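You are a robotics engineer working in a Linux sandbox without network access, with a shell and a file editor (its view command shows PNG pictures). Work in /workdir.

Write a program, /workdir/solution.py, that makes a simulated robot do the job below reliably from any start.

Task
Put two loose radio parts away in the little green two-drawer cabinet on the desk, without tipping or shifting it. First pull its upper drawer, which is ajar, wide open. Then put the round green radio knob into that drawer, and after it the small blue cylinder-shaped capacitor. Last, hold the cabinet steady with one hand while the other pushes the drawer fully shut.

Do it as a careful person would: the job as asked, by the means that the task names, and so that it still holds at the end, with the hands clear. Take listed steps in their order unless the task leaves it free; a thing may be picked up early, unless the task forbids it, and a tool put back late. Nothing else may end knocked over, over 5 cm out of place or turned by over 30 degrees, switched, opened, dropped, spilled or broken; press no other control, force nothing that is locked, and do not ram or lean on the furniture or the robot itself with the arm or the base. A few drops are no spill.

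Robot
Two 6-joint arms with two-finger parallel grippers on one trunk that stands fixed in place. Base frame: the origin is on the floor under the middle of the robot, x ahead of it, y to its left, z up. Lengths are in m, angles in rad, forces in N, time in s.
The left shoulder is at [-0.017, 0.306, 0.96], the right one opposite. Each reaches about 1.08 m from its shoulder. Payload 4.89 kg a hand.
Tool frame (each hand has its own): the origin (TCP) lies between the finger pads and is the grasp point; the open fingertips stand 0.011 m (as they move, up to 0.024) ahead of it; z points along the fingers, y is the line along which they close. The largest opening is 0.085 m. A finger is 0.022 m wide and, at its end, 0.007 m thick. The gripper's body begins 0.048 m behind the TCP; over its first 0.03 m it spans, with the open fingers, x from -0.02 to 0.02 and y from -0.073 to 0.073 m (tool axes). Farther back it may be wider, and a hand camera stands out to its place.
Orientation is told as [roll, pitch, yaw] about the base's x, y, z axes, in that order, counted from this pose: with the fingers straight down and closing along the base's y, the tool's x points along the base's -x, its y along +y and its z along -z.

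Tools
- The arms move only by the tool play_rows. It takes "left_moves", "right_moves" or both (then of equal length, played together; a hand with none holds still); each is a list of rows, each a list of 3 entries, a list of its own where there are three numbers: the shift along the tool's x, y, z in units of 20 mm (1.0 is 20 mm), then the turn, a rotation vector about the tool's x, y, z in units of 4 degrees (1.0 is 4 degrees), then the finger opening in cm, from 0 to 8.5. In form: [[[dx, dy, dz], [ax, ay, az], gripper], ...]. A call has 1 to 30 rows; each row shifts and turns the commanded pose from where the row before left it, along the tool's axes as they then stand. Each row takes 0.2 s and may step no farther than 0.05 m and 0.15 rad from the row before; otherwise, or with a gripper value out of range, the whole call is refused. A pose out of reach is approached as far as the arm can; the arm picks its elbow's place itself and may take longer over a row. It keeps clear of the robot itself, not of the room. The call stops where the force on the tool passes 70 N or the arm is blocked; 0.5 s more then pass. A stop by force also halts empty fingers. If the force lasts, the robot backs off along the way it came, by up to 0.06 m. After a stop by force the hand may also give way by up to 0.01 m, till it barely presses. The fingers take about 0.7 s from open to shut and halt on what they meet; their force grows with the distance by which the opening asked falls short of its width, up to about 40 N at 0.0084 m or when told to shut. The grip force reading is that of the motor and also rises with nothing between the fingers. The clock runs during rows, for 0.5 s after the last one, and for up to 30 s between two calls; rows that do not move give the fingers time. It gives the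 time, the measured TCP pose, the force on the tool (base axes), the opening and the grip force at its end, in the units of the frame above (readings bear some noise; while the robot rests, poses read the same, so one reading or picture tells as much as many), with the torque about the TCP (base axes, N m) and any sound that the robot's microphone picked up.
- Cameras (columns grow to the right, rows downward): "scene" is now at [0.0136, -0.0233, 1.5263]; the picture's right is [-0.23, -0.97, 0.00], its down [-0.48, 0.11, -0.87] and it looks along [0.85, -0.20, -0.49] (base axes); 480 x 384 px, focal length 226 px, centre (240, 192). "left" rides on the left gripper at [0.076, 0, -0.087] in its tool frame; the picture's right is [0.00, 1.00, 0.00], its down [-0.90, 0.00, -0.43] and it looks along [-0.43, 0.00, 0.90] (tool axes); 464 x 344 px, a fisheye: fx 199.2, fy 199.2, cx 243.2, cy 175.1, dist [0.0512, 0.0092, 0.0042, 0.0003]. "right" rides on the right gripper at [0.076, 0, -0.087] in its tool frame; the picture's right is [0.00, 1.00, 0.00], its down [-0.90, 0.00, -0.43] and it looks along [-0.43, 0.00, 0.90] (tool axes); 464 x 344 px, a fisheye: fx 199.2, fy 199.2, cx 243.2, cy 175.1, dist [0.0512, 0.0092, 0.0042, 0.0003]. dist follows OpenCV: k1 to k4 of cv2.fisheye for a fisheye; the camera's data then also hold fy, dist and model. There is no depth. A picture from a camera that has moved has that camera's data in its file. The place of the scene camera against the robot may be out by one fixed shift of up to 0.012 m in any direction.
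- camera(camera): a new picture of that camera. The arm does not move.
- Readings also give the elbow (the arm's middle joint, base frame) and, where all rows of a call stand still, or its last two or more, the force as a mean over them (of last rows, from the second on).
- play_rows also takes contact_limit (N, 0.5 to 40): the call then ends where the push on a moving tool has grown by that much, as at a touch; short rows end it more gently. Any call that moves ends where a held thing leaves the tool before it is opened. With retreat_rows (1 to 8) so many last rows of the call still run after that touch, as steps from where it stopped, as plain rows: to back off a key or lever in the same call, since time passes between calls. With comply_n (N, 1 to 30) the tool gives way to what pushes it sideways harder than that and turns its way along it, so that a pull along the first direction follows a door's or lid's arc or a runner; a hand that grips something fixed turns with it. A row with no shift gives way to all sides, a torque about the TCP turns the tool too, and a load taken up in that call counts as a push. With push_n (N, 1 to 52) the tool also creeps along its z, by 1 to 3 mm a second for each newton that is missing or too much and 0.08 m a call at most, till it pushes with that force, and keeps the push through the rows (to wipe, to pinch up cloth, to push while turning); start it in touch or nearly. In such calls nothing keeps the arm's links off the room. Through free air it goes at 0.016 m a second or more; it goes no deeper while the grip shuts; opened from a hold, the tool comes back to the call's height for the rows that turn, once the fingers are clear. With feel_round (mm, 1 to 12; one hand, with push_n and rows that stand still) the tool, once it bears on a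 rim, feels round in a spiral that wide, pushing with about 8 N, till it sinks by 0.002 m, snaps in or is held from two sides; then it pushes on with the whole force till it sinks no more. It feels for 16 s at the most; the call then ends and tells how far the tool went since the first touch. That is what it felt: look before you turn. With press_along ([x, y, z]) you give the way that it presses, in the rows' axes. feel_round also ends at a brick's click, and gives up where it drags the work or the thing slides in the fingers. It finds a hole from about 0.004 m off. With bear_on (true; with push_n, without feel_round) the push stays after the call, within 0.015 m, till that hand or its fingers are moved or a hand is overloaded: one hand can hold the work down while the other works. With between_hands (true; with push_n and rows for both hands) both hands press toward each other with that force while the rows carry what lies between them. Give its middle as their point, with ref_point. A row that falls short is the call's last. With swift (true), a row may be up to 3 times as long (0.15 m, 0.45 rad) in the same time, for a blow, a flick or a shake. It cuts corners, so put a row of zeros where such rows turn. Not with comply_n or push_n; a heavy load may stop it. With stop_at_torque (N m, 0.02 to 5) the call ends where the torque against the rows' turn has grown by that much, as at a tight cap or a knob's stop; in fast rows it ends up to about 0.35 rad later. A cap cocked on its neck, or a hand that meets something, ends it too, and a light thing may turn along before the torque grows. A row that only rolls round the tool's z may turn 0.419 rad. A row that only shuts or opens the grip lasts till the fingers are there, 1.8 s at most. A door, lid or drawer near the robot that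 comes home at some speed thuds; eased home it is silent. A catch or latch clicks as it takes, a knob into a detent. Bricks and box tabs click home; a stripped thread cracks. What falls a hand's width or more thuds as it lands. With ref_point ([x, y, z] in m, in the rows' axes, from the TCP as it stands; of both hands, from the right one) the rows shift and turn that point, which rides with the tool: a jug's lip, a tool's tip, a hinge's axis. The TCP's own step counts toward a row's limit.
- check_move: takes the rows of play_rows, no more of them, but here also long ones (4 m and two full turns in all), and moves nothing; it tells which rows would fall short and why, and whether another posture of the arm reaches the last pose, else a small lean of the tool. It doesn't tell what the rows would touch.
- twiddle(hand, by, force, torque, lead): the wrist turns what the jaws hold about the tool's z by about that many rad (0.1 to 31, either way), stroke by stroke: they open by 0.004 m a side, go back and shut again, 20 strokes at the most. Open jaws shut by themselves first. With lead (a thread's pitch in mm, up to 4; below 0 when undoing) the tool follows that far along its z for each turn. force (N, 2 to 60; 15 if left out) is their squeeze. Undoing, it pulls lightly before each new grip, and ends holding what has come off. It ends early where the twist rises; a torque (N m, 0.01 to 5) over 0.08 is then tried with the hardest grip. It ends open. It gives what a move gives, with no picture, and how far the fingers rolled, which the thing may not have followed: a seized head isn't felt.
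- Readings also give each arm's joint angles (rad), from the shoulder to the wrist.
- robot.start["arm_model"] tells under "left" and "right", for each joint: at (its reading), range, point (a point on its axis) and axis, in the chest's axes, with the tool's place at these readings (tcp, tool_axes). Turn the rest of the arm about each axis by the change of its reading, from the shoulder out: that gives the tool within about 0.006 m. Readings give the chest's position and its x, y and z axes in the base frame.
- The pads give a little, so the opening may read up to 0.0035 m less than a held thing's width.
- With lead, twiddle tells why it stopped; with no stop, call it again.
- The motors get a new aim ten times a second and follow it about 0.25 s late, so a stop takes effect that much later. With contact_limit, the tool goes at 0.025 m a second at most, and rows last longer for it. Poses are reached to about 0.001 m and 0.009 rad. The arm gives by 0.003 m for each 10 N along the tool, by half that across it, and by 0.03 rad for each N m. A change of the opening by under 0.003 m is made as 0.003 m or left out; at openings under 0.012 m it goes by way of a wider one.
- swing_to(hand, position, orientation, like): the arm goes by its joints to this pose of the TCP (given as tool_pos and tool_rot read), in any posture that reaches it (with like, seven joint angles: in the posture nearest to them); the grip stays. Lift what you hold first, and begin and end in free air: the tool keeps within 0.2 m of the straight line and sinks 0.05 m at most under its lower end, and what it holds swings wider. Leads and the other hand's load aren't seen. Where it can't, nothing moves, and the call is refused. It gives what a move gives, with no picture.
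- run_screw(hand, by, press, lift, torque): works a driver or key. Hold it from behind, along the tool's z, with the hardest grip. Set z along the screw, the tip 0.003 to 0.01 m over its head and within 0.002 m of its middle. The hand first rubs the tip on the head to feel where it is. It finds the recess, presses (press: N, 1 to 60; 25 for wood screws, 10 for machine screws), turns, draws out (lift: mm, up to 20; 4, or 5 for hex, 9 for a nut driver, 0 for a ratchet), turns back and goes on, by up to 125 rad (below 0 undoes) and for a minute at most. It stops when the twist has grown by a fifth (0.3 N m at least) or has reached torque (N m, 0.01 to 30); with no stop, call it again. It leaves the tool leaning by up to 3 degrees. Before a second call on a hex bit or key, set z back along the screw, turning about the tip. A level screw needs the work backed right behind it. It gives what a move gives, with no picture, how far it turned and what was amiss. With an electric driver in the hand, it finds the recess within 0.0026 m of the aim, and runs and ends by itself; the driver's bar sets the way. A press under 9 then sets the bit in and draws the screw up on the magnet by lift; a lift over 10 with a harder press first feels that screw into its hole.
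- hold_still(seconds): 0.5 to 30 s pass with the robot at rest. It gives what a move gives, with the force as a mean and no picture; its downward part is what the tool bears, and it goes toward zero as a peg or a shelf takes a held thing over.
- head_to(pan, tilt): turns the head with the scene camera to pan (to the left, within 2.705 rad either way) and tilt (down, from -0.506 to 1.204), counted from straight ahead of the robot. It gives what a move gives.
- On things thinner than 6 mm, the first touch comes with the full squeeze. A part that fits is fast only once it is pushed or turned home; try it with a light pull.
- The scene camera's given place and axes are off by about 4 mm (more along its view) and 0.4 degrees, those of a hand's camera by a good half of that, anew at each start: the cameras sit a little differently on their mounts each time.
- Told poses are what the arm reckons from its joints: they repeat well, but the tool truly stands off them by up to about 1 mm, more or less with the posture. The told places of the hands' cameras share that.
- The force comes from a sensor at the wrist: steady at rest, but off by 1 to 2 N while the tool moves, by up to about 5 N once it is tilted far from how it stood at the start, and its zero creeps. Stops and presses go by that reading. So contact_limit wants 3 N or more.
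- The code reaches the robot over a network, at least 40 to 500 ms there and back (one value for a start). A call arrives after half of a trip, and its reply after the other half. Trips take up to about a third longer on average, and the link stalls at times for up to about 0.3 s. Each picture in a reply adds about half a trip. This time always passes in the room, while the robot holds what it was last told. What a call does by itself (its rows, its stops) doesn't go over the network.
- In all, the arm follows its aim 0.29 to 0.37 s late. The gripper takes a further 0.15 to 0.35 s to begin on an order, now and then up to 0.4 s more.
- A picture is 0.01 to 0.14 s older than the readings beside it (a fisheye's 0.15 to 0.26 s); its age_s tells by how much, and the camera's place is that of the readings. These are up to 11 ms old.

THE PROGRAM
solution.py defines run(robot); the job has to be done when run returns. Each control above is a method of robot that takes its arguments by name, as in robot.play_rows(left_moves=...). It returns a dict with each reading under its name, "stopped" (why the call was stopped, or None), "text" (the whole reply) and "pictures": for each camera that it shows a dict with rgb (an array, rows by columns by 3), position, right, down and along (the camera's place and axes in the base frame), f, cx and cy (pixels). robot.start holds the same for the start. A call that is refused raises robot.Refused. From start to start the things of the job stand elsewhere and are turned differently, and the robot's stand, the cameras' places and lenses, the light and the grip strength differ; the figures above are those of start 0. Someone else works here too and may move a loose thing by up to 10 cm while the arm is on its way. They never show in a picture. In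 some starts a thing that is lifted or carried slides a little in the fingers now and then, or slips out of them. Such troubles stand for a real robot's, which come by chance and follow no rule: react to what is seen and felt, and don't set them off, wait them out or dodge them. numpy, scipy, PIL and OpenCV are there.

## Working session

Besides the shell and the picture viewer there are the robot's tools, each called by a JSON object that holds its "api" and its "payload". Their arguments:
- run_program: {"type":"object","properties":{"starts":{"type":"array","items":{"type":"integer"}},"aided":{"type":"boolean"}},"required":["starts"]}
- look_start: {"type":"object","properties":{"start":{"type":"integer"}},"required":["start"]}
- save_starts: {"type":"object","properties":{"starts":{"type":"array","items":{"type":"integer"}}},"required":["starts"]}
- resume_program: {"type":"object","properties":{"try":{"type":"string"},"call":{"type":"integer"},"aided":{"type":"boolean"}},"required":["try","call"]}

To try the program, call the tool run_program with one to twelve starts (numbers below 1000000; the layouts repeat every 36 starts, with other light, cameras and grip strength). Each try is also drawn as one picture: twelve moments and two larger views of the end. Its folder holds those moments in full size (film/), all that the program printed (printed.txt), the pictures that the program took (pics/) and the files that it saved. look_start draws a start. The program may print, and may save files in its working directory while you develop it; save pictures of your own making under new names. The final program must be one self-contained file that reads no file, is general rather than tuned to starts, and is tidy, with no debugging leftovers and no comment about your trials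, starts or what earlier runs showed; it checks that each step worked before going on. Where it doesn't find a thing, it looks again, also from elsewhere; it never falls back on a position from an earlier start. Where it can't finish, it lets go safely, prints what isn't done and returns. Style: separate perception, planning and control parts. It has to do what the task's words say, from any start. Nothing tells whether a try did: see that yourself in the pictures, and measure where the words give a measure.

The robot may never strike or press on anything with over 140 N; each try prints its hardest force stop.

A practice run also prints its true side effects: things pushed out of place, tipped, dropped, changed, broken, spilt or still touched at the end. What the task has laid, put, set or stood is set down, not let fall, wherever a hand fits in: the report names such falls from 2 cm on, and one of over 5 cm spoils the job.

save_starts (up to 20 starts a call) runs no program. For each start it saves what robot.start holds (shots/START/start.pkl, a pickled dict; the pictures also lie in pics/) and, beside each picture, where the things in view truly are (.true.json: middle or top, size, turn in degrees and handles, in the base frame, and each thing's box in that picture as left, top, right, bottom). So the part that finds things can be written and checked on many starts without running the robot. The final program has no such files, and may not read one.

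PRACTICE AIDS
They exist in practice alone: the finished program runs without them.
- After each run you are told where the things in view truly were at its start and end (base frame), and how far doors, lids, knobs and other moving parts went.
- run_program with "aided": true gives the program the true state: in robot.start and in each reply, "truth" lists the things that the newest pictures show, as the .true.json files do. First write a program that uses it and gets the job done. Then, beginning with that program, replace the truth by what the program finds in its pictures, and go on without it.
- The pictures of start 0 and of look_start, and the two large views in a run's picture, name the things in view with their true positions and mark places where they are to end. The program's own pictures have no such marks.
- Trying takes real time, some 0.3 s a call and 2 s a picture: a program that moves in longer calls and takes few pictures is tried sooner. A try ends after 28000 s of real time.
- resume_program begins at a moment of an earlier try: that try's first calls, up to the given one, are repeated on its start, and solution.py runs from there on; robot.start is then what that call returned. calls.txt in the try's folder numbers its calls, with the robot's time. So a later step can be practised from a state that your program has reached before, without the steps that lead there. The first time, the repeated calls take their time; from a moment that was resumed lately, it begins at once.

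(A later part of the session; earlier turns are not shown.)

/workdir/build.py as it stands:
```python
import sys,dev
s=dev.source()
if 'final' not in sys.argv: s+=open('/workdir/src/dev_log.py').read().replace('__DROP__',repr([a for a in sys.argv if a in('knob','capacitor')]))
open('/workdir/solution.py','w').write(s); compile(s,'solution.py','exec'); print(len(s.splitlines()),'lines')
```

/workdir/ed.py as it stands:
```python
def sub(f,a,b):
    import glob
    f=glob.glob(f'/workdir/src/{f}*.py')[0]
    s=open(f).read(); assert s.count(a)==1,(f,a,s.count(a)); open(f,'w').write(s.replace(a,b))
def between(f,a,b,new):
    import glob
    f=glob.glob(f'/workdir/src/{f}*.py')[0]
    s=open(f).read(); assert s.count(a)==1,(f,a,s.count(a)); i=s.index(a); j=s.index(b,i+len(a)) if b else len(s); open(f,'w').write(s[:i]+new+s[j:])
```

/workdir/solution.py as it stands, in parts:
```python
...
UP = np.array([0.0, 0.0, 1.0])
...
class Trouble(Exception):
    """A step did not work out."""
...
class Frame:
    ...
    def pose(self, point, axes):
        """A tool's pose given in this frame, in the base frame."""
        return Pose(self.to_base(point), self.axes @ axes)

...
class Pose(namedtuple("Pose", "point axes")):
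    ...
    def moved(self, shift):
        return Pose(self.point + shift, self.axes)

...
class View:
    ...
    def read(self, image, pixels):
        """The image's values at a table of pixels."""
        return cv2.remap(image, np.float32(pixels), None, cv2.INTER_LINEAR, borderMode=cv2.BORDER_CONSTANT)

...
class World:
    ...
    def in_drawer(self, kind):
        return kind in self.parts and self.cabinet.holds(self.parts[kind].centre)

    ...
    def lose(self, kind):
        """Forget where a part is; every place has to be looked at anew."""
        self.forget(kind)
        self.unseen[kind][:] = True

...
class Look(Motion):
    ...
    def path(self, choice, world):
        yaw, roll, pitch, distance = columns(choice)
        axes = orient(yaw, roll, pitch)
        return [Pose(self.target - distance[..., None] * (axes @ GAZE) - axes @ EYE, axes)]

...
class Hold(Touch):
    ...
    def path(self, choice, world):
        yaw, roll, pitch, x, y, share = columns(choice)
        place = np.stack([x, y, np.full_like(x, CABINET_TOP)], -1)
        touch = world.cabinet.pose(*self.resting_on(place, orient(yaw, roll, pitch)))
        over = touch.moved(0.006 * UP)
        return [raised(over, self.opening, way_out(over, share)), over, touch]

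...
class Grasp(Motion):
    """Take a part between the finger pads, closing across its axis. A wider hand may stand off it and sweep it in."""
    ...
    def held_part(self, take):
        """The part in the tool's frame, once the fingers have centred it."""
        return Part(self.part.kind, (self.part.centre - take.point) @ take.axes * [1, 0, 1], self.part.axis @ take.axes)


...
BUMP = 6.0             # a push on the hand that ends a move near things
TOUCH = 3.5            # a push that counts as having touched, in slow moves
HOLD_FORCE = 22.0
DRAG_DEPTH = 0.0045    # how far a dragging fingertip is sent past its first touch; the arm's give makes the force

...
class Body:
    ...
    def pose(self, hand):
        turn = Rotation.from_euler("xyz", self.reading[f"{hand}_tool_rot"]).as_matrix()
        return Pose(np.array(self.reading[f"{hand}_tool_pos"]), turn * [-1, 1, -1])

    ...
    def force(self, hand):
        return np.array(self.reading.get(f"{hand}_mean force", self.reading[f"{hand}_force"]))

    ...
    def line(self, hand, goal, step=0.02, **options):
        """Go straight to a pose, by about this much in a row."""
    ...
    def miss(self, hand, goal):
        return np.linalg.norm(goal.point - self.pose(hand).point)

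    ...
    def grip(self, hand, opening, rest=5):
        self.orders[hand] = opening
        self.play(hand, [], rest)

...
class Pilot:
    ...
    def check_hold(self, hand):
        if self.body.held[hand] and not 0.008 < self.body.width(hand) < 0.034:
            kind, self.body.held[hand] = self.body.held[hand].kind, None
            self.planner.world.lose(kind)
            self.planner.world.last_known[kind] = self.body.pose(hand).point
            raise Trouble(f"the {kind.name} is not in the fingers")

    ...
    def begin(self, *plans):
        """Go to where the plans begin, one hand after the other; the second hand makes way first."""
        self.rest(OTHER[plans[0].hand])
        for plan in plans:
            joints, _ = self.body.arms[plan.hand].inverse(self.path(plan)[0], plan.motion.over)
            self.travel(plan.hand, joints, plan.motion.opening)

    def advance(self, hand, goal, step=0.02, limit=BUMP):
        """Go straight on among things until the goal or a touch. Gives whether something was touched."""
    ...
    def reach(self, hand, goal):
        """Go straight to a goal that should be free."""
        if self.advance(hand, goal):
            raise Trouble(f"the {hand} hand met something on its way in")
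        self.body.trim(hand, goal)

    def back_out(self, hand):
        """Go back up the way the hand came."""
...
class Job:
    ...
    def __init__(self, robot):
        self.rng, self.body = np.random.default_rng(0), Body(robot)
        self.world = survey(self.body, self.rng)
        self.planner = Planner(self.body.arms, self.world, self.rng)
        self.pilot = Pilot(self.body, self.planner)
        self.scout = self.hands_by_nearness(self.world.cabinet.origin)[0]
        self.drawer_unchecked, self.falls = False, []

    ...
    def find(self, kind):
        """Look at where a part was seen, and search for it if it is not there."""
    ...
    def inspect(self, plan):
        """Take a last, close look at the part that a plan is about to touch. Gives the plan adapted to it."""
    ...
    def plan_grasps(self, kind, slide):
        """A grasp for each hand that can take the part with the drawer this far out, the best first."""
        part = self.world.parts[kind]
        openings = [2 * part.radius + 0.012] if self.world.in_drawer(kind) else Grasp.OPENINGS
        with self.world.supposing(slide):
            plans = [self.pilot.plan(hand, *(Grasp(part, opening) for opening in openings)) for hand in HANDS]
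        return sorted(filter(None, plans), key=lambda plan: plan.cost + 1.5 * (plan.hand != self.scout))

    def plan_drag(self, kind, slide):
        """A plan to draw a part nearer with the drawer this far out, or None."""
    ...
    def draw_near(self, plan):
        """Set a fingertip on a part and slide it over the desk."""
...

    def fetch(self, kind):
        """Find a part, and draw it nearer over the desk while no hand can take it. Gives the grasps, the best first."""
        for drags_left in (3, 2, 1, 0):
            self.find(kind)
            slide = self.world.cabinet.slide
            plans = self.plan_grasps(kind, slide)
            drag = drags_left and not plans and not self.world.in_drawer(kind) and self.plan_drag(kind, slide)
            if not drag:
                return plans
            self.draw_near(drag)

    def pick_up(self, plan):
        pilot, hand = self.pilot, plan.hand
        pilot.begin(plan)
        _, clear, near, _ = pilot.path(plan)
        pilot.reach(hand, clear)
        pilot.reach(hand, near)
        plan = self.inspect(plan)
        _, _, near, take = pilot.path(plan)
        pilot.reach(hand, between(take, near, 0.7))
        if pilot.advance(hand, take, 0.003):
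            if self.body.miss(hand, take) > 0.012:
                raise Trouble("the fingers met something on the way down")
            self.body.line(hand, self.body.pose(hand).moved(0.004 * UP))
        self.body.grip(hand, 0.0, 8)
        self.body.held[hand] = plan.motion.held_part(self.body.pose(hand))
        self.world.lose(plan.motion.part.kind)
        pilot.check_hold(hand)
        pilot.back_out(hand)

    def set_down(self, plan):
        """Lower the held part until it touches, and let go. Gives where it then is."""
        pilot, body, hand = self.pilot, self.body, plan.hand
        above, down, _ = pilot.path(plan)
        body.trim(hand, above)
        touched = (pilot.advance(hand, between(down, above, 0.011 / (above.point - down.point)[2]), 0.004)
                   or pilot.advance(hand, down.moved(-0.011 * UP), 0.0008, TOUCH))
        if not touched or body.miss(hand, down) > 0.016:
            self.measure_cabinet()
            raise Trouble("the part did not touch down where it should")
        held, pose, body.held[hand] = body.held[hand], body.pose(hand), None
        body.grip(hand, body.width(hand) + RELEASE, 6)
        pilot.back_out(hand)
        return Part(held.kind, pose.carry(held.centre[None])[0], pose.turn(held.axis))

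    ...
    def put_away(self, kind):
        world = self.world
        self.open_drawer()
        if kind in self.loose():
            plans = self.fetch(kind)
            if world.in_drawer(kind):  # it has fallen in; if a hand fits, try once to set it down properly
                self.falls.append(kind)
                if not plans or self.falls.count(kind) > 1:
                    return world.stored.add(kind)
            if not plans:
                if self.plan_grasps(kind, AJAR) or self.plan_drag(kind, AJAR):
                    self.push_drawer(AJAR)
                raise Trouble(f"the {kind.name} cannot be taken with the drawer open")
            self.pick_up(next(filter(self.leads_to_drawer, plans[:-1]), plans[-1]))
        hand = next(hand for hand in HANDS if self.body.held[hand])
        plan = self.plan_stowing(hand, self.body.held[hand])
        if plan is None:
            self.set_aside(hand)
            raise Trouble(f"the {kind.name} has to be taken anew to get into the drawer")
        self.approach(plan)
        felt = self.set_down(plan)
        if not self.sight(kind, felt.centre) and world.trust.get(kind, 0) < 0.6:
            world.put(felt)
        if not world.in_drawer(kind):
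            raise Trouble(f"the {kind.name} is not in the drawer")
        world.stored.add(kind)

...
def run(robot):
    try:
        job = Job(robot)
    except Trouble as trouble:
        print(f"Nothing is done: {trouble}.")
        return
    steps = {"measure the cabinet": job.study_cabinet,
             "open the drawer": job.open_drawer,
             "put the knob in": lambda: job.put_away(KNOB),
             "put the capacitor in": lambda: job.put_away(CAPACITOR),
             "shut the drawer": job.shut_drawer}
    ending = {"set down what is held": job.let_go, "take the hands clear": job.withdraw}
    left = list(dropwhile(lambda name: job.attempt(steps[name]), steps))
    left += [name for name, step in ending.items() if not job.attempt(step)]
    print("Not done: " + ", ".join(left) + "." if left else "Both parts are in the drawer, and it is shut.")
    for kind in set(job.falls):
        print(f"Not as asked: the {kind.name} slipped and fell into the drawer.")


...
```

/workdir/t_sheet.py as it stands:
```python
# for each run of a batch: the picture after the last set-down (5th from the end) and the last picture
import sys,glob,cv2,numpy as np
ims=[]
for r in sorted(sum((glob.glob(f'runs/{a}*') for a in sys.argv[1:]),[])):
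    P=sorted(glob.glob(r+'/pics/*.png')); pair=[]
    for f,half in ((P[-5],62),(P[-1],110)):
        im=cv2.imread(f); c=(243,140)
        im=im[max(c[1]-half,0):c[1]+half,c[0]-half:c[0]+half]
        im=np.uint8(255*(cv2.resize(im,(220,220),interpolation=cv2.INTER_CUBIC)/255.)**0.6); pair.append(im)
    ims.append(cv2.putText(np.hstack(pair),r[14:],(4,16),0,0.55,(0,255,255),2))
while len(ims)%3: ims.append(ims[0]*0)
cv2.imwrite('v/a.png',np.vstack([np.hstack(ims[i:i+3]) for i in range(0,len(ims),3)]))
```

```bash
cd /workdir; cp -r src src_bak_0227; python - <<'E'
from ed import *
sub('4', '''HOLD_FORCE = 22.0
''', '''HEAVY = 4.0            # a load far over the weight of either part
HOLD_FORCE = 22.0
''')
sub('5', "self.drawer_unchecked, self.falls = False, []", "self.drawer_unchecked, self.placed = False, set()")
sub('5', '''        openings = [2 * part.radius + 0.012] if self.world.in_drawer(kind) else Grasp.OPENINGS
''', '')
sub('5', "for opening in openings))", "for opening in Grasp.OPENINGS))")
between('5', "    def fetch(self, kind):", "    def set_down(self, plan):", '''    def fetch(self, kind):
        """Find a part, and draw it nearer over the desk while no hand can take it. Gives the grasps, the best first.

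        There are none for a part in the drawer, since fingers beside it might close on the drawer's wall.
        """
        for drags_left in (3, 2, 1, 0):
            self.find(kind)
            if self.world.in_drawer(kind):
                return []
            slide = self.world.cabinet.slide
            plans = self.plan_grasps(kind, slide)
            drag = drags_left and not plans and self.plan_drag(kind, slide)
            if not drag:
                return plans
            self.draw_near(drag)

    def pick_up(self, plan):
        pilot, body, hand = self.pilot, self.body, plan.hand
        pilot.begin(plan)
        _, clear, near, _ = pilot.path(plan)
        pilot.reach(hand, clear)
        pilot.reach(hand, near)
        plan = self.inspect(plan)
        _, _, near, take = pilot.path(plan)
        over = between(take, near, 0.7)
        pilot.reach(hand, over)
        empty = body.force(hand)
        if pilot.advance(hand, take, 0.003):
            if body.miss(hand, take) > 0.012:
                raise Trouble("the fingers met something on the way down")
            body.line(hand, body.pose(hand).moved(0.004 * UP))
        body.grip(hand, 0.0, 8)
        gripped = body.pose(hand)
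        body.held[hand] = plan.motion.held_part(gripped)
        self.world.lose(plan.motion.part.kind)
        pilot.check_hold(hand)
        if body.line(hand, over, 0.012, contact_limit=BUMP) and (empty - body.force(hand))[2] > HEAVY:
            body.line(hand, gripped, 0.004)
            body.held[hand] = None
            body.grip(hand, plan.motion.opening)
            raise Trouble("the fingers have caught hold of something heavy")
        pilot.back_out(hand)

''')
sub('5', '''            if world.in_drawer(kind):  # it has fallen in; if a hand fits, try once to set it down properly
                self.falls.append(kind)
                if not plans or self.falls.count(kind) > 1:
                    return world.stored.add(kind)
''', '''            if world.in_drawer(kind):
                return world.stored.add(kind)
''')
sub('5', '''        world.stored.add(kind)

    def shut_drawer''', '''        world.stored.add(kind)
        self.placed.add(kind)

    def shut_drawer''')
sub('5', '''    for kind in set(job.falls):
        print(f"Not as asked: the {kind.name} slipped and fell into the drawer.")''', '''    for kind in job.world.stored - job.placed:
        print(f"Not as asked: the {kind.name} fell into the drawer instead of being set down.")''')
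E
python build.py final; python -m pyflakes solution.py; wc -l solution.py; awk 'length>120' solution.py | wc -l; grep -c FORCED solution.py; grep -n "stored" solution.py; diff final_v1.py solution.py | head -300
```

```text
2110 lines
2110 solution.py
0
0
801:        self.parts, self.trust, self.handled, self.stored = {}, {}, set(), set()
818:        for kind in self.stored:
1704:        return [kind for kind in KINDS if kind not in self.world.stored and kind not in held]
2047:                return world.stored.add(kind)
2064:        world.stored.add(kind)
2109:    for kind in job.world.stored - job.placed:
56c56,62
< TRAVEL, AJAR = 0.116, 0.025
---
> TRAVEL, AJAR, TRAY_BACK = 0.116, 0.025, -0.060
> HOLLOW_BODY = np.array([                   # the body, less the mouth in which the open drawer's rear end stays
>     [[-HALF_LENGTH, -HALF_WIDTH, 0.0], [0.05, HALF_WIDTH, CABINET_TOP]],
>     [[0.05, -HALF_WIDTH, 0.0], [HALF_LENGTH, HALF_WIDTH, TRAY_FLOOR]],
>     [[0.05, -HALF_WIDTH, FRONT_TOP], [HALF_LENGTH, HALF_WIDTH, CABINET_TOP]],
>     [[0.05, TRAY_HALF, 0.0], [HALF_LENGTH, HALF_WIDTH, CABINET_TOP]],
>     [[0.05, -HALF_WIDTH, 0.0], [HALF_LENGTH, -TRAY_HALF, CABINET_TOP]]])
59,63c65,70
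< # how far over its foot the fingertips take it, how much of its colour a view shows, the upward share of
< # its axis in each way that it can rest (the usual one first), and how unlikely it is to lie on something (per m).
< Kind = namedtuple("Kind", "name cylinders grip_width tip_height shown_area rests height_cost")
< KNOB = Kind("knob", ((0.014, 0.0, 0.005), (0.0095, 0.005, 0.017)), 0.019, 0.0065, 4.5e-4, (1.0, -0.3, -0.92), 8.0)
< CAPACITOR = Kind("capacitor", ((0.009, 0.0, 0.028),), 0.018, 0.010, 2.5e-4, (1.0, 0.0), 2.0)
---
> # how far over its foot the fingertips take it, how much of its colour a view shows, how well its outline
> # must overlap that colour, the upward share of its axis in each way that it can rest (the usual one first),
> # and how unlikely it is to lie on something (per m).
> Kind = namedtuple("Kind", "name cylinders grip_width tip_height shown_area least_overlap rests height_cost")
> KNOB = Kind("knob", ((0.014, 0, 0.005), (0.0095, 0.005, 0.017)), 0.019, 0.0065, 4.5e-4, 0.38, (1, -0.3, -0.92), 8)
> CAPACITOR = Kind("capacitor", ((0.009, 0, 0.028),), 0.018, 0.010, 2.5e-4, 0.25, (1, 0), 2)
161a169,172
>     def depth(self, origin, rays, boxes):
>         """How far rays in the base frame go until they meet boxes given in this frame."""
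>         return cast(self.to_local(origin), rays @ self.axes, boxes)[0]
> 
183a195,196
>         self.screens = np.r_[HOLLOW_BODY, self.sheets[1:]]
>         self.tray = np.array([[TRAY_BACK + slide, -TRAY_HALF, TRAY_FLOOR], [end, TRAY_HALF, TRAY_RIM]])
197,198c210
<         x, y, z = self.to_local(point)
<         return self.slide - 0.06 < x < FRONT_INNER + self.slide and abs(y) < TRAY_HALF and TRAY_FLOOR < z < TRAY_RIM
---
>         return box_distance(self.to_local(point), [self.tray]) < 0
516c528
<         dark, covered = (np.isfinite(cast(frame.to_local(view.origin), rays @ frame.axes, boxes)[0])
---
>         dark, covered = (np.isfinite(frame.depth(view.origin, rays, boxes))
709,710c721
<         blocked = min(cast(frame.to_local(origin), ray[None] @ frame.axes, boxes)[0][0]
<                       for frame, boxes in ((cabinet, cabinet.sheets), (desk, KEEP_OUT)))
---
>         blocked = min(cabinet.depth(origin, ray[None], cabinet.screens), desk.depth(origin, ray[None], KEEP_OUT))[0]
746c757
< def fit_part(views, kind, near, favour, rng):
---
> def fit_part(views, kind, near, cabinet, favour, rng):
753c764,765
<         span = 0.032 * view.focal[0] / np.linalg.norm(near - view.origin)
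---
>         distance = np.linalg.norm(near - view.origin)
>         span = 0.032 * view.focal[0] / distance
756c768,769
<         use = view.inside(pixels) & ~view.hidden(view.origin + rays * np.linalg.norm(near - view.origin), 0.0)
---
>         use = (view.inside(pixels) & ~view.hidden(view.origin + rays * distance, 0.0)
>                & (cabinet.depth(view.origin, rays, cabinet.screens) > distance - 0.02))
792c805
<         self.places = desk.to_base(places[box_distance(places + 0.02 * UP, KEEP_OUT) > 0.02])
---
>         self.desk_places = desk.to_base(places[box_distance(places + 0.02 * UP, KEEP_OUT) > 0.02])
794a808,814
>         self.last_known = dict.fromkeys(KINDS, desk.to_base([0.2, 0.05, 0]))
> 
>     @property
>     def places(self):
>         """Where a loose part is looked for: on the desk and on the drawer's floor."""
>         low, high = self.cabinet.tray + [[0.015], [-0.015]]
>         return np.r_[self.desk_places, self.cabinet.to_base(grid(low, high, (5, 3, 1)))]
813a834,839
>     def in_sight(self, view, points, margin):
>         """Which points have neither the cabinet nor, within a margin, the robot between them and the camera."""
>         rays, distance = unit(points - view.origin), np.linalg.norm(points - view.origin, axis=1)
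>         depth = self.cabinet.depth(view.origin, rays, self.cabinet.screens + [[-0.004], [0.004]])
>         return (depth > distance) & ~view.hidden(points, margin)
> 
817,820c843,844
<         things = (self.cabinet, self.cabinet.sheets + [[-0.004], [0.004]]), (self.desk, KEEP_OUT)
<         depth = np.minimum(*(cast(frame.to_local(view.origin), rays @ frame.axes, boxes)[0] for frame, boxes in things))
<         return ((distance < 0.5) & (depth > distance) & (view.origin[2] - points[:, 2] < 0.985 * distance)
<                 & view.inside(view.project(points), 12) & ~view.hidden(points, 0.008))
---
>         return ((distance < 0.5) & (rays[:, 2] > -0.985) & view.inside(view.project(points), 12)
>                 & (self.desk.depth(view.origin, rays, KEEP_OUT) > distance) & self.in_sight(view, points, 0.008))
845c869
<         part, overlap = fit_part([view for view, _ in self.sightings[kind]], kind, place, favour, rng)
---
>         part, overlap = fit_part([view for view, _ in self.sightings[kind]], kind, place, self.cabinet, favour, rng)
859a884,886
>     def in_drawer(self, kind):
>         return kind in self.parts and self.cabinet.holds(self.parts[kind].centre)
> 
870c897
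<         beside = box_distance(self.cabinet.to_local(self.places), self.cabinet.body) > 0.012
---
>         beside = box_distance(self.cabinet.to_local(self.places), self.cabinet.screens) > 0.011
1010c1037
<                 + blindness(path[0], self.target[None], world.cabinet.sheets, world.cabinet))
---
>                 + blindness(path[0], self.target[None], world.cabinet.screens, world.cabinet))
1185c1212
<         play = opening / 2 - 0.021
---
>         play = max(opening / 2 - 0.021, 0)
1209c1236
<         sight = [blindness(pose, part.centre[None], world.cabinet.sheets, world.cabinet) for pose in (path[0], path[2])]
---
>         sight = [blindness(pose, part.centre[None], world.cabinet.screens, world.cabinet) for pose in path[::2]]
1441a1469
> HEAVY = 4.0            # a load far over the weight of either part
1570a1599
>             self.planner.world.last_known[kind] = self.body.pose(hand).point
1668,1669c1697
<         self.last_seen = {kind: self.world.desk.to_base([0.2, 0.05, 0]) for kind in KINDS}
<         self.drawer_unchecked = False
---
>         self.drawer_unchecked, self.placed = False, set()
1736,1738c1764,1767
<                 self.last_seen[kind] = world.parts[kind].centre
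<                 world.refit(kind, view, self.last_seen[kind], self.rng)
<                 return True
---
>                 world.last_known[kind] = world.parts[kind].centre
>                 if world.refit(kind, view, world.last_known[kind], self.rng) > kind.least_overlap:
>                     return True
>                 world.forget(kind)
1752c1781
<         place = places[np.linalg.norm(places - self.last_seen[kind], axis=1).argmin()]
---
>         place = places[np.linalg.norm((places - world.last_known[kind])[:, :2], axis=1).argmin()]
1759,1761d1787
<         if kind in world.handled and kind not in world.parts:  # it may have fallen into the drawer
<             place = world.cabinet.to_base([FRONT_INNER + world.cabinet.slide / 2, 0, TRAY_FLOOR])
<             world.note(self.look(self.hands_by_nearness(place), Look(place)), self.loose())
1776c1802
<             if world.refit(kind, view, spots[0], self.rng) < 0.3:
---
>             if world.refit(kind, view, spots[0], self.rng) < kind.least_overlap:
1780c1806
<         elif not view.hidden(expected.centre[None])[0]:
---
>         elif world.in_sight(view, expected.centre[None], 0.003)[0]:
1787,1788c1813,1814
<         askew = isinstance(plan.motion, Grasp) and part.lying and abs(part.axis @ closing) > 0.3
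<         if askew or plan.margin < plan.motion.least_margin / 2:
---
>         was_askew, askew = (finding.lying * abs(finding.axis @ closing) for finding in (expected, part))
>         if isinstance(plan.motion, Grasp) and askew > was_askew + 0.3 or plan.margin < plan.motion.least_margin / 2:
1865a1892
>         part = self.world.parts[kind]
1867,1868c1894
<             grasps = [[Grasp(self.world.parts[kind], opening) for opening in Grasp.OPENINGS] for _ in HANDS]
<             plans = [self.pilot.plan(hand, *motions) for hand, motions in zip(HANDS, grasps)]
---
>             plans = [self.pilot.plan(hand, *(Grasp(part, opening) for opening in Grasp.OPENINGS)) for hand in HANDS]
1916c1942,1945
<         """Find a part, and draw it nearer while no hand can take it. Gives the grasps, the best first."""
---
>         """Find a part, and draw it nearer over the desk while no hand can take it. Gives the grasps, the best first.
> 
>         There are none for a part in the drawer, since fingers beside it might close on the drawer's wall.
>         """
1919,1920c1948
<             cabinet = self.world.cabinet
<             if cabinet.holds(self.world.parts[kind].centre):
---
>             if self.world.in_drawer(kind):
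1922,1923c1950,1952
<             plans = self.plan_grasps(kind, cabinet.slide)
<             drag = drags_left and not plans and self.plan_drag(kind, cabinet.slide)
---
>             slide = self.world.cabinet.slide
>             plans = self.plan_grasps(kind, slide)
>             drag = drags_left and not plans and self.plan_drag(kind, slide)
1929c1958
<         pilot, hand = self.pilot, plan.hand
---
>         pilot, body, hand = self.pilot, self.body, plan.hand
1936c1965,1967
<         pilot.reach(hand, between(take, near, 0.7))
---
>         over = between(take, near, 0.7)
>         pilot.reach(hand, over)
>         empty = body.force(hand)
1938c1969
<             if self.body.miss(hand, take) > 0.012:
---
>             if body.miss(hand, take) > 0.012:
1940,1942c1971,1974
<             self.body.line(hand, self.body.pose(hand).moved(0.004 * UP))
<         self.body.grip(hand, 0.0, 8)
<         self.body.held[hand] = plan.motion.held_part(self.body.pose(hand))
---
>             body.line(hand, body.pose(hand).moved(0.004 * UP))
>         body.grip(hand, 0.0, 8)
>         gripped = body.pose(hand)
>         body.held[hand] = plan.motion.held_part(gripped)
1944a1977,1981
>         if body.line(hand, over, 0.012, contact_limit=BUMP) and (empty - body.force(hand))[2] > HEAVY:
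>             body.line(hand, gripped, 0.004)
>             body.held[hand] = None
>             body.grip(hand, plan.motion.opening)
>             raise Trouble("the fingers have caught hold of something heavy")
1967c2004,2005
<         for place in places[np.argsort(3 * far + np.linalg.norm(places - self.last_seen[held.kind], axis=1))][:24:3]:
---
>         moved = np.linalg.norm(places - self.world.last_known[held.kind], axis=1)
>         for place in places[np.argsort(3 * far + moved)][:24:3]:
2008c2046
<             if world.cabinet.holds(world.parts[kind].centre):
---
>             if world.in_drawer(kind):
2024c2062
<         if not world.cabinet.holds(world.parts[kind].centre):
---
>         if not world.in_drawer(kind):
2026a2065
>         self.placed.add(kind)
2069c2108,2110
<     print("Not done: " + ", ".join(left) + "." if left else "Done: both parts are in the drawer, and it is shut.")
---
>     print("Not done: " + ", ".join(left) + "." if left else "Both parts are in the drawer, and it is shut.")
>     for kind in job.world.stored - job.placed:
>         print(f"Not as asked: the {kind.name} fell into the drawer instead of being set down.")
python3.13: No module named pyflakes
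```

```bash
cd /workdir; python - <<'E'
from ed import *
sub('3', "play = max(opening / 2 - 0.021, 0)", "play = opening / 2 - 0.021")
E
python build.py final; python -c "import ast;ast.parse(open('solution.py').read());import solution;print('ok')"; sed -n 3,5p draw.txt; python t_sheet.py 032
```

```text
2110 lines
ok
897658 807552 451332 895143 789708 540321 858296 666752 72803 808464 461841 402185
434529 291774 877889 487608 491016 916201 37433 899148 601603 676327 89929 521632
21766 885318 25905 814035 318206 74049 397999 911183 687595 565972 399650 248383
```

View /workdir/v/a.png

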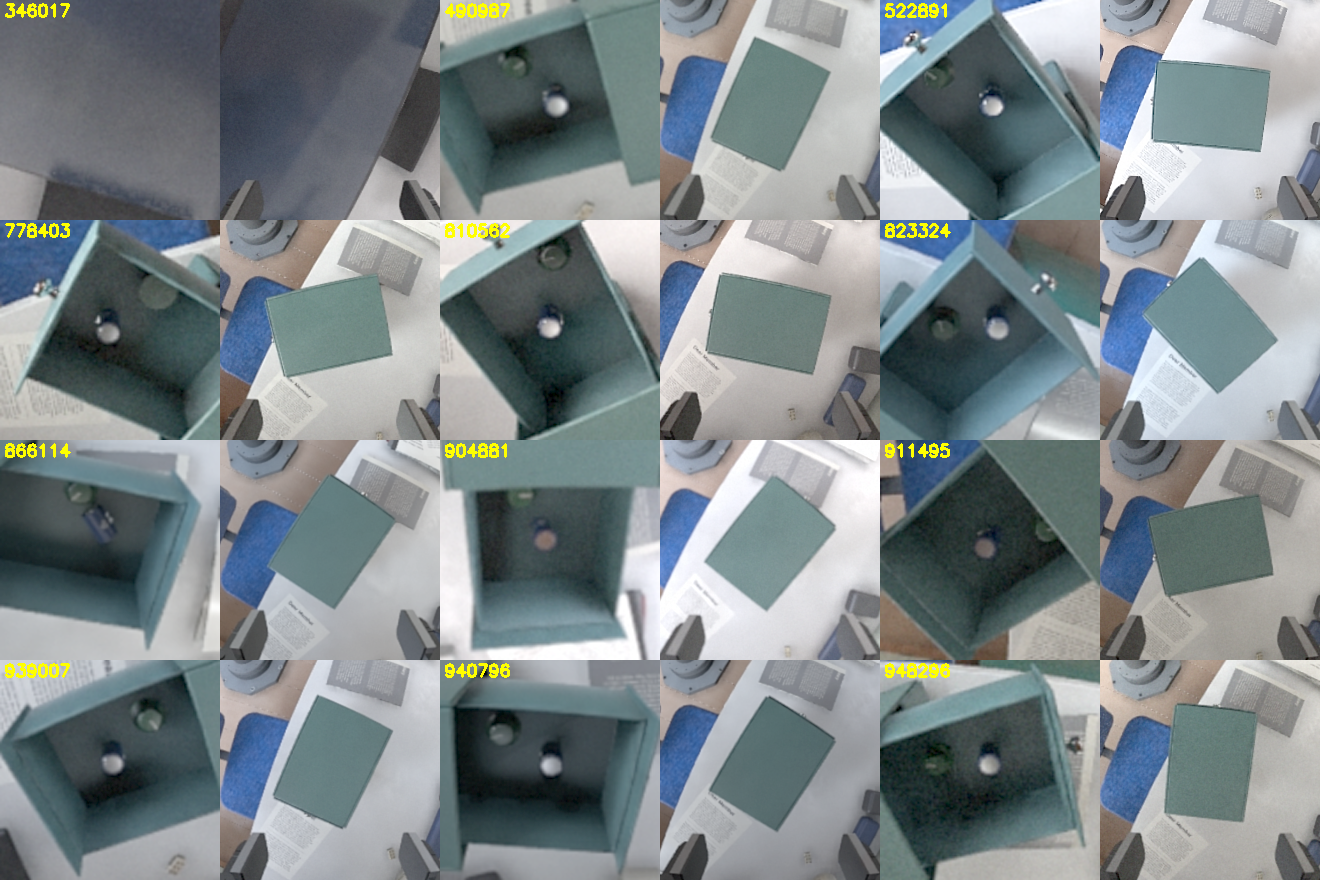

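{"api": "run_program", "payload": {"starts": [897658,807552,451332,895143,789708,540321,858296,666752,72803,808464,461841,402185]}}

```text
start 897658: the program ran to its end; ended at 330 s after 101 calls; force stops 0; side effects: none; picture: runs/035_start897658/film.png
truly, at the start (base frame, m): upper card file drawer middle [0.771, -0.436, 0.869], slid to 0.025 (shut 0.0, open 0.116); radio knob middle [0.85, -0.146, 0.743], turned 78.0 degrees; capacitor middle [0.73, -0.2, 0.755], turned -90.0 degrees; card file middle [0.792, -0.394, 0.835], turned -27.0 degrees
truly, at the end (base frame, m): upper card file drawer middle [0.782, -0.414, 0.869], slid to 0.0 (shut 0.0, open 0.116); radio knob middle [0.813, -0.391, 0.855], turned 42.0 degrees; capacitor middle [0.776, -0.415, 0.861], turned 13.0 degrees; card file middle [0.792, -0.394, 0.835], turned -27.0 degrees
truly, parts that move: upper card file drawer slides from 0 (shut) to 116 (open) mm: 25 at the start, -0 to 110.5 on the way, 0 at the end; lower card file drawer slides from 0 (shut) to 116 (open) mm: 0 at the start, 0 to 0 on the way, 0 at the end; desk light switch turns from 0 (shut) to 44 (open) degrees: 44 at the start, 44 to 44 on the way, 44 at the end; adding machine total key slides from 0 (shut) to 3 (open) mm: -0 at the start, -0 to -0 on the way, -0 at the end; adding machine minus key slides from 0 (shut) to 3 (open) mm: -0 at the start, -0 to -0 on the way, -0 at the end; weather board reset key slides from 0 (shut) to 3 (open) mm: -0 at the start, -0 to -0 on the way, -0 at the end; adding machine three key slides from 0 (shut) to 3 (open) mm: -0 at the start, -0 to -0 on the way, -0 at the end; adding machine clear key slides from 0 (shut) to 3 (open) mm: -0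 at the start, -0 to -0 on the way, -0 at the end
Both parts are in the drawer, and it is shut.

start 807552: the program ran to its end; ended at 362 s after 100 calls; force stops 0; side effects: none; picture: runs/035_start807552/film.png
truly, at the start (base frame, m): upper card file drawer middle [0.821, -0.374, 0.869], slid to 0.025 (shut 0.0, open 0.116); radio knob middle [0.948, -0.19, 0.743], turned 55.0 degrees; capacitor middle [0.78, -0.15, 0.755], turned -90.0 degrees; card file middle [0.864, -0.354, 0.835], turned -65.0 degrees
truly, at the end (base frame, m): upper card file drawer middle [0.843, -0.363, 0.869], slid to 0.0 (shut 0.0, open 0.116); card file middle [0.864, -0.354, 0.835], turned -65.0 degrees
truly, parts that move: upper card file drawer slides from 0 (shut) to 116 (open) mm: 25 at the start, -0 to 111.9 on the way, 0 at the end; lower card file drawer slides from 0 (shut) to 116 (open) mm: 0 at the start, 0 to 0 on the way, 0 at the end; desk light switch turns from 0 (shut) to 44 (open) degrees: 44 at the start, 44 to 44 on the way, 44 at the end; weather board reset key slides from 0 (shut) to 3 (open) mm: -0 at the start, -0 to -0 on the way, -0 at the end; adding machine total key slides from 0 (shut) to 3 (open) mm: -0 at the start, -0 to -0 on the way, -0 at the end; adding machine minus key slides from 0 (shut) to 3 (open) mm: -0 at the start, -0 to -0 on the way, -0 at the end; adding machine three key slides from 0 (shut) to 3 (open) mm: -0 at the start, -0 to -0 on the way, -0 at the end; adding machine plus key slides from 0 (shut) to 3 (open) mm: -0 at the start, -0 to -0 on the way, -0 at the end
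Both parts are in the drawer, and it is shut.

start 451332: the program ran to its end; ended at 413 s after 122 calls; force stops 0; side effects: none; picture: runs/035_start451332/film.png
truly, at the start (base frame, m): upper card file drawer middle [0.821, -0.374, 0.869], slid to 0.025 (shut 0.0, open 0.116); radio knob middle [0.948, -0.19, 0.743], turned 55.0 degrees; capacitor middle [0.78, -0.15, 0.755], turned -90.0 degrees; card file middle [0.864, -0.354, 0.835], turned -65.0 degrees
truly, at the end (base frame, m): upper card file drawer middle [0.844, -0.364, 0.869], slid to 0.0 (shut 0.0, open 0.116); radio knob middle [0.843, -0.385, 0.855], turned 130.0 degrees; card file middle [0.864, -0.354, 0.835], turned -65.0 degrees
truly, parts that move: upper card file drawer slides from 0 (shut) to 116 (open) mm: 25 at the start, -0 to 110.1 on the way, 0 at the end; lower card file drawer slides from 0 (shut) to 116 (open) mm: 0 at the start, 0 to 0 on the way, 0 at the end; weather board reset key slides from 0 (shut) to 3 (open) mm: -0 at the start, -0 to -0 on the way, -0 at the end; desk light switch turns from 0 (shut) to 44 (open) degrees: 44 at the start, 44 to 44 on the way, 44 at the end; adding machine total key slides from 0 (shut) to 3 (open) mm: -0 at the start, -0 to -0 on the way, -0 at the end; adding machine minus key slides from 0 (shut) to 3 (open) mm: -0 at the start, -0 to -0 on the way, -0 at the end; adding machine plus key slides from 0 (shut) to 3 (open) mm: -0 at the start, -0 to -0 on the way, -0 at the end; adding machine three key slides from 0 (shut) to 3 (open) mm: -0 at the start, -0 to -0 on the way, -0 at the end
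Trying again: the knob is not in the fingers.
Both parts are in the drawer, and it is shut.

start 895143: the program ran to its end; ended at 336 s after 102 calls; force stops 0; side effects: none; picture: runs/035_start895143/film.png
truly, at the start (base frame, m): upper card file drawer middle [0.716, -0.39, 0.869], slid to 0.025 (shut 0.0, open 0.116); inside of the upper card file drawer top [0.72, -0.378, 0.846], turned -18.0 degrees; capacitor middle [0.73, -0.15, 0.755], turned -90.0 degrees; card file middle [0.731, -0.345, 0.835], turned -18.0 degrees
truly, at the end (base frame, m): upper card file drawer middle [0.724, -0.366, 0.869], slid to 0.0 (shut 0.0, open 0.116); card file middle [0.731, -0.345, 0.835], turned -18.0 degrees
truly, parts that move: upper card file drawer slides from 0 (shut) to 116 (open) mm: 25 at the start, -0 to 110.7 on the way, 0 at the end; lower card file drawer slides from 0 (shut) to 116 (open) mm: 0 at the start, 0 to 0 on the way, 0 at the end; desk light switch turns from 0 (shut) to 44 (open) degrees: 44 at the start, 44 to 44 on the way, 44 at the end; weather board reset key slides from 0 (shut) to 3 (open) mm: -0 at the start, -0 to -0 on the way, -0 at the end; adding machine total key slides from 0 (shut) to 3 (open) mm: -0 at the start, -0 to -0 on the way, -0 at the end; adding machine minus key slides from 0 (shut) to 3 (open) mm: -0 at the start, -0 to -0 on the way, -0 at the end; swivel chair seat turns from 0 (shut) to 360 (open) degrees: 0 at the start, 0 to 0 on the way, 0 at the end; adding machine clear key slides from 0 (shut) to 3 (open) mm: -0 at the start, -0 to -0 on the way, -0 at the end
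Both parts are in the drawer, and it is shut.

start 789708: the program ran to its end; ended at 788 s after 256 calls; force stops 0; side effects: none; picture: runs/035_start789708/film.png
truly, at the start (base frame, m): upper card file drawer middle [0.803, -0.418, 0.869], slid to 0.025 (shut 0.0, open 0.116); radio knob middle [1.066, -0.173, 0.743], turned 72.0 degrees; inside of the upper card file drawer top [0.816, -0.42, 0.846], turned -97.0 degrees; capacitor middle [0.73, -0.15, 0.755], turned -90.0 degrees; card file middle [0.85, -0.424, 0.835], turned -97.0 degrees
truly, at the end (base frame, m): upper card file drawer middle [0.828, -0.421, 0.869], slid to 0.0 (shut 0.0, open 0.116); radio knob middle [0.866, -0.404, 0.855], turned 103.0 degrees; inside of the upper card file drawer top [0.841, -0.423, 0.846], turned -97.0 degrees; card file middle [0.85, -0.424, 0.835], turned -97.0 degrees
truly, parts that move: upper card file drawer slides from 0 (shut) to 116 (open) mm: 25 at the start, -0 to 111.6 on the way, 0 at the end; lower card file drawer slides from 0 (shut) to 116 (open) mm: 0 at the start, 0 to 0 on the way, 0 at the end; weather board reset key slides from 0 (shut) to 3 (open) mm: -0 at the start, -0 to -0 on the way, -0 at the end; desk light switch turns from 0 (shut) to 44 (open) degrees: 44 at the start, 44 to 44 on the way, 44 at the end; adding machine minus key slides from 0 (shut) to 3 (open) mm: -0 at the start, -0 to -0 on the way, -0 at the end; adding machine plus key slides from 0 (shut) to 3 (open) mm: -0 at the start, -0 to -0 on the way, -0 at the end; adding machine total key slides from 0 (shut) to 3 (open) mm: -0 at the start, -0 to -0 on the way, -0 at the end; adding machine nine key slides from 0 (shut) to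 3 (open) mm: -0 at the start, -0 to -0 on the way, -0 at the end
Trying again: the knob is not in the fingers.
Trying again: the knob is not in the fingers.
Trying again: the fingertip missed the knob.
Trying again: the capacitor is not in the fingers.
Both parts are in the drawer, and it is shut.

start 540321: the program ran to its end; ended at 507 s after 128 calls; force stops 0; side effects: none; picture: runs/035_start540321/film.png
truly, at the start (base frame, m): upper card file drawer middle [0.876, -0.357, 0.869], slid to 0.025 (shut 0.0, open 0.116); capacitor middle [0.78, -0.15, 0.755], turned -90.0 degrees; card file middle [0.839, -0.386, 0.835], turned 128.0 degrees
truly, at the end (base frame, m): capacitor middle [0.876, -0.345, 0.861], turned 142.0 degrees; card file middle [0.839, -0.386, 0.835], turned 128.0 degrees
truly, parts that move: upper card file drawer slides from 0 (shut) to 116 (open) mm: 25 at the start, -0 to 109.7 on the way, 0 at the end; weather board reset key slides from 0 (shut) to 3 (open) mm: -0 at the start, -0 to -0 on the way, -0 at the end; desk light switch turns from 0 (shut) to 44 (open) degrees: 44 at the start, 44 to 44 on the way, 44 at the end; lower card file drawer slides from 0 (shut) to 116 (open) mm: 0 at the start, 0 to 0 on the way, 0 at the end; adding machine total key slides from 0 (shut) to 3 (open) mm: -0 at the start, -0 to -0 on the way, -0 at the end; adding machine minus key slides from 0 (shut) to 3 (open) mm: -0 at the start, -0 to -0 on the way, -0 at the end; adding machine three key slides from 0 (shut) to 3 (open) mm: -0 at the start, -0 to -0 on the way, -0 at the end; adding machine plus key slides from 0 (shut) to 3 (open) mm: -0 at the start, -0 to -0 on the way, -0 at the end
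Both parts are in the drawer, and it is shut.

start 858296: the program ran to its end; ended at 365 s after 113 calls; force stops 0; side effects: none; picture: runs/035_start858296/film.png
truly, at the start (base frame, m): upper card file drawer middle [0.67, -0.312, 0.869], slid to 0.025 (shut 0.0, open 0.116); radio knob middle [0.846, -0.2, 0.743], turned -140.0 degrees; inside of the upper card file drawer top [0.675, -0.323, 0.846], turned -157.0 degrees; capacitor middle [0.73, -0.15, 0.755], turned -90.0 degrees; card file middle [0.689, -0.355, 0.835], turned -157.0 degrees
truly, at the end (base frame, m): upper card file drawer middle [0.68, -0.335, 0.869], slid to 0.0 (shut 0.0, open 0.116); inside of the upper card file drawer top [0.686, -0.346, 0.846], turned -157.0 degrees; card file middle [0.689, -0.355, 0.835], turned -157.0 degrees
truly, parts that move: upper card file drawer slides from 0 (shut) to 116 (open) mm: 25 at the start, -0 to 109.9 on the way, 0 at the end; lower card file drawer slides from 0 (shut) to 116 (open) mm: 0 at the start, 0 to 0 on the way, 0 at the end; desk light switch turns from 0 (shut) to 44 (open) degrees: 44 at the start, 44 to 44 on the way, 44 at the end; weather board reset key slides from 0 (shut) to 3 (open) mm: -0 at the start, -0 to -0 on the way, -0 at the end; adding machine total key slides from 0 (shut) to 3 (open) mm: -0 at the start, -0 to -0 on the way, -0 at the end; adding machine minus key slides from 0 (shut) to 3 (open) mm: -0 at the start, -0 to -0 on the way, -0 at the end; adding machine plus key slides from 0 (shut) to 3 (open) mm: -0 at the start, -0 to -0 on the way, -0 at the end; adding machine three key slides from 0 (shut) to 3 (open) mm: -0 at the start, -0 to -0 on the way, -0 at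 the end
Both parts are in the drawer, and it is shut.

start 666752: the program ran to its end; ended at 436 s after 133 calls; force stops 0; side effects: none; picture: runs/035_start666752/film.png
truly, at the start (base frame, m): upper card file drawer middle [0.761, -0.42, 0.869], slid to 0.025 (shut 0.0, open 0.116); capacitor middle [0.73, -0.15, 0.755], turned -90.0 degrees; card file middle [0.808, -0.423, 0.835], turned -93.0 degrees
truly, at the end (base frame, m): upper card file drawer middle [0.786, -0.422, 0.869], slid to 0.0 (shut 0.0, open 0.116); inside of the upper card file drawer top [0.799, -0.422, 0.846], turned -93.0 degrees; card file middle [0.808, -0.423, 0.835], turned -93.0 degrees
truly, parts that move: upper card file drawer slides from 0 (shut) to 116 (open) mm: 25 at the start, -0 to 110.6 on the way, 0 at the end; lower card file drawer slides from 0 (shut) to 116 (open) mm: 0 at the start, 0 to 0 on the way, 0 at the end; weather board reset key slides from 0 (shut) to 3 (open) mm: -0 at the start, -0 to -0 on the way, -0 at the end; desk light switch turns from 0 (shut) to 44 (open) degrees: 44 at the start, 44 to 44 on the way, 44 at the end; adding machine total key slides from 0 (shut) to 3 (open) mm: -0 at the start, -0 to -0 on the way, -0 at the end; adding machine three key slides from 0 (shut) to 3 (open) mm: -0 at the start, -0 to -0 on the way, -0 at the end; adding machine minus key slides from 0 (shut) to 3 (open) mm: -0 at the start, -0 to -0 on the way, -0 at the end; adding machine plus key slides from 0 (shut) to 3 (open) mm: -0 at the start, -0 to -0 on the way, -0 at the end
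Trying again: the knob is not in the fingers.
Trying again: the knob is not in the fingers.
Both parts are in the drawer, and it is shut.

start 72803: the program ran to its end; ended at 825 s after 344 calls; force stops 0; side effects: none; picture: runs/035_start72803/film.png
truly, at the start (base frame, m): upper card file drawer middle [0.659, -0.387, 0.869], slid to 0.025 (shut 0.0, open 0.116); radio knob middle [1.104, -0.233, 0.743], turned 126.0 degrees; inside of the upper card file drawer top [0.668, -0.378, 0.846], turned -48.0 degrees; capacitor middle [0.73, -0.15, 0.755], turned -90.0 degrees; card file middle [0.694, -0.355, 0.835], turned -48.0 degrees
truly, at the end (base frame, m): upper card file drawer middle [0.677, -0.37, 0.869], slid to 0.0 (shut 0.0, open 0.116); radio knob middle [0.674, -0.344, 0.855], turned 83.0 degrees; inside of the upper card file drawer top [0.687, -0.361, 0.846], turned -48.0 degrees; capacitor middle [0.676, -0.378, 0.861], turned -81.0 degrees; card file middle [0.694, -0.355, 0.835], turned -48.0 degrees
truly, parts that move: upper card file drawer slides from 0 (shut) to 116 (open) mm: 25 at the start, -0 to 113.3 on the way, 0 at the end; lower card file drawer slides from 0 (shut) to 116 (open) mm: 0 at the start, 0 to 0 on the way, 0 at the end; desk light switch turns from 0 (shut) to 44 (open) degrees: 44 at the start, 44 to 44 on the way, 44 at the end; adding machine plus key slides from 0 (shut) to 3 (open) mm: -0 at the start, -0 to -0 on the way, -0 at the end; adding machine minus key slides from 0 (shut) to 3 (open) mm: -0 at the start, -0 to -0 on the way, -0 at the end; adding machine total key slides from 0 (shut) to 3 (open) mm: -0 at the start, -0 to -0 on the way, -0 at the end; adding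 machine nine key slides from 0 (shut) to 3 (open) mm: -0 at the start, -0 to -0 on the way, -0 at the end; adding machine six key slides from 0 (shut) to 3 (open) mm: -0 at the start, -0 to -0 on the way, -0 at the end
Trying again: the capacitor is not in the fingers.
Both parts are in the drawer, and it is shut.

start 808464: the program ran to its end; ended at 551 s after 179 calls; force stops 0; side effects: none; picture: runs/035_start808464/film.png
truly, at the start (base frame, m): upper card file drawer middle [0.803, -0.418, 0.869], slid to 0.025 (shut 0.0, open 0.116); capacitor middle [0.73, -0.15, 0.755], turned -90.0 degrees; card file middle [0.85, -0.424, 0.835], turned -97.0 degrees
truly, at the end (base frame, m): upper card file drawer middle [0.828, -0.421, 0.869], slid to 0.0 (shut 0.0, open 0.116); inside of the upper card file drawer top [0.841, -0.423, 0.846], turned -97.0 degrees; capacitor middle [0.851, -0.429, 0.861], turned 174.0 degrees; card file middle [0.85, -0.424, 0.835], turned -97.0 degrees
truly, parts that move: upper card file drawer slides from 0 (shut) to 116 (open) mm: 25 at the start, -0 to 112.2 on the way, 0 at the end; lower card file drawer slides from 0 (shut) to 116 (open) mm: 0 at the start, 0 to 0 on the way, 0 at the end; weather board reset key slides from 0 (shut) to 3 (open) mm: -0 at the start, -0 to -0 on the way, -0 at the end; desk light switch turns from 0 (shut) to 44 (open) degrees: 44 at the start, 44 to 44 on the way, 44 at the end; adding machine minus key slides from 0 (shut) to 3 (open) mm: -0 at the start, -0 to -0 on the way, -0 at the end; adding machine plus key slides from 0 (shut) to 3 (open) mm: -0 at the start, -0 to -0 on the way, -0 at the end; adding machine total key slides from 0 (shut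) to 3 (open) mm: -0 at the start, -0 to -0 on the way, -0 at the end; adding machine nine key slides from 0 (shut) to 3 (open) mm: -0 at the start, -0 to -0 on the way, -0 at the end
Both parts are in the drawer, and it is shut.

start 461841: the program ran to its end; ended at 574 s after 147 calls; force stops 0; side effects: none; picture: runs/035_start461841/film.png
truly, at the start (base frame, m): upper card file drawer middle [0.876, -0.357, 0.869], slid to 0.025 (shut 0.0, open 0.116); card file middle [0.839, -0.386, 0.835], turned 128.0 degrees
truly, at the end (base frame, m): card file middle [0.839, -0.386, 0.835], turned 128.0 degrees
truly, parts that move: upper card file drawer slides from 0 (shut) to 116 (open) mm: 25 at the start, -0 to 110 on the way, 0 at the end; desk light switch turns from 0 (shut) to 44 (open) degrees: 44 at the start, 44 to 44 on the way, 44 at the end; adding machine total key slides from 0 (shut) to 3 (open) mm: -0 at the start, -0 to -0 on the way, -0 at the end; adding machine minus key slides from 0 (shut) to 3 (open) mm: -0 at the start, -0 to -0 on the way, -0 at the end; lower card file drawer slides from 0 (shut) to 116 (open) mm: 0 at the start, 0 to 0 on the way, 0 at the end; weather board reset key slides from 0 (shut) to 3 (open) mm: -0 at the start, -0 to -0 on the way, -0 at the end; adding machine clear key slides from 0 (shut) to 3 (open) mm: -0 at the start, -0 to -0 on the way, -0 at the end; adding machine zero key slides from 0 (shut) to 3 (open) mm: -0 at the start, -0 to -0 on the way, -0 at the end
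Trying again: the capacitor is not in the fingers.
Both parts are in the drawer, and it is shut.

start 402185: the program ran to its end; ended at 571 s after 158 calls; force stops 0; side effects: none; picture: runs/035_start402185/film.png
truly, at the start (base frame, m): upper card file drawer middle [0.851, -0.344, 0.869], slid to 0.025 (shut 0.0, open 0.116); radio knob middle [0.934, -0.231, 0.743], turned 80.0 degrees; capacitor middle [0.73, -0.2, 0.755], turned -90.0 degrees; card file middle [0.831, -0.387, 0.835], turned 155.0 degrees
truly, at the end (base frame, m): upper card file drawer middle [0.841, -0.367, 0.869], slid to 0.0 (shut 0.0, open 0.116); radio knob middle [0.859, -0.362, 0.855], turned 47.0 degrees; inside of the upper card file drawer top [0.835, -0.378, 0.846], turned 155.0 degrees; capacitor middle [0.835, -0.328, 0.861], turned -157.0 degrees; card file middle [0.831, -0.387, 0.835], turned 155.0 degrees
truly, parts that move: upper card file drawer slides from 0 (shut) to 116 (open) mm: 25 at the start, -0 to 110.3 on the way, 0 at the end; desk light switch turns from 0 (shut) to 44 (open) degrees: 44 at the start, 44 to 44 on the way, 44 at the end; lower card file drawer slides from 0 (shut) to 116 (open) mm: 0 at the start, 0 to 0 on the way, 0 at the end; adding machine total key slides from 0 (shut) to 3 (open) mm: -0 at the start, -0 to -0 on the way, -0 at the end; adding machine minus key slides from 0 (shut) to 3 (open) mm: -0 at the start, -0 to -0 on the way, -0 at the end; adding machine three key slides from 0 (shut) to 3 (open) mm: -0 at the start, -0 to -0 on the way, -0 at the end; adding machine plus key slides from 0 (shut) to 3 (open) mm: -0 at the start, -0 to -0 on the way, -0 at the end; adding machine six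 key slides from 0 (shut) to 3 (open) mm: -0 at the start, -0 to -0 on the way, -0 at the end
Trying again: the knob is no longer where it was.
Trying again: the capacitor has to be taken anew to get into the drawer.
Both parts are in the drawer, and it is shut.
```

```bash
cd /workdir; cp solution.py final_v2.py; rm -rf src_v2; cp -r src src_v2; python t_sheet.py 035; cat t_sheet.py
```

```text
# for each run of a batch: the picture after the last set-down (5th from the end) and the last picture
import sys,glob,cv2,numpy as np
ims=[]
for r in sorted(sum((glob.glob(f'runs/{a}*') for a in sys.argv[1:]),[])):
    P=sorted(glob.glob(r+'/pics/*.png')); pair=[]
    for f,half in ((P[-5],62),(P[-1],110)):
        im=cv2.imread(f); c=(243,140)
        im=im[max(c[1]-half,0):c[1]+half,c[0]-half:c[0]+half]
        im=np.uint8(255*(cv2.resize(im,(220,220),interpolation=cv2.INTER_CUBIC)/255.)**0.6); pair.append(im)
    ims.append(cv2.putText(np.hstack(pair),r[14:],(4,16),0,0.55,(0,255,255),2))
while len(ims)%3: ims.append(ims[0]*0)
cv2.imwrite('v/a.png',np.vstack([np.hstack(ims[i:i+3]) for i in range(0,len(ims),3)]))
```

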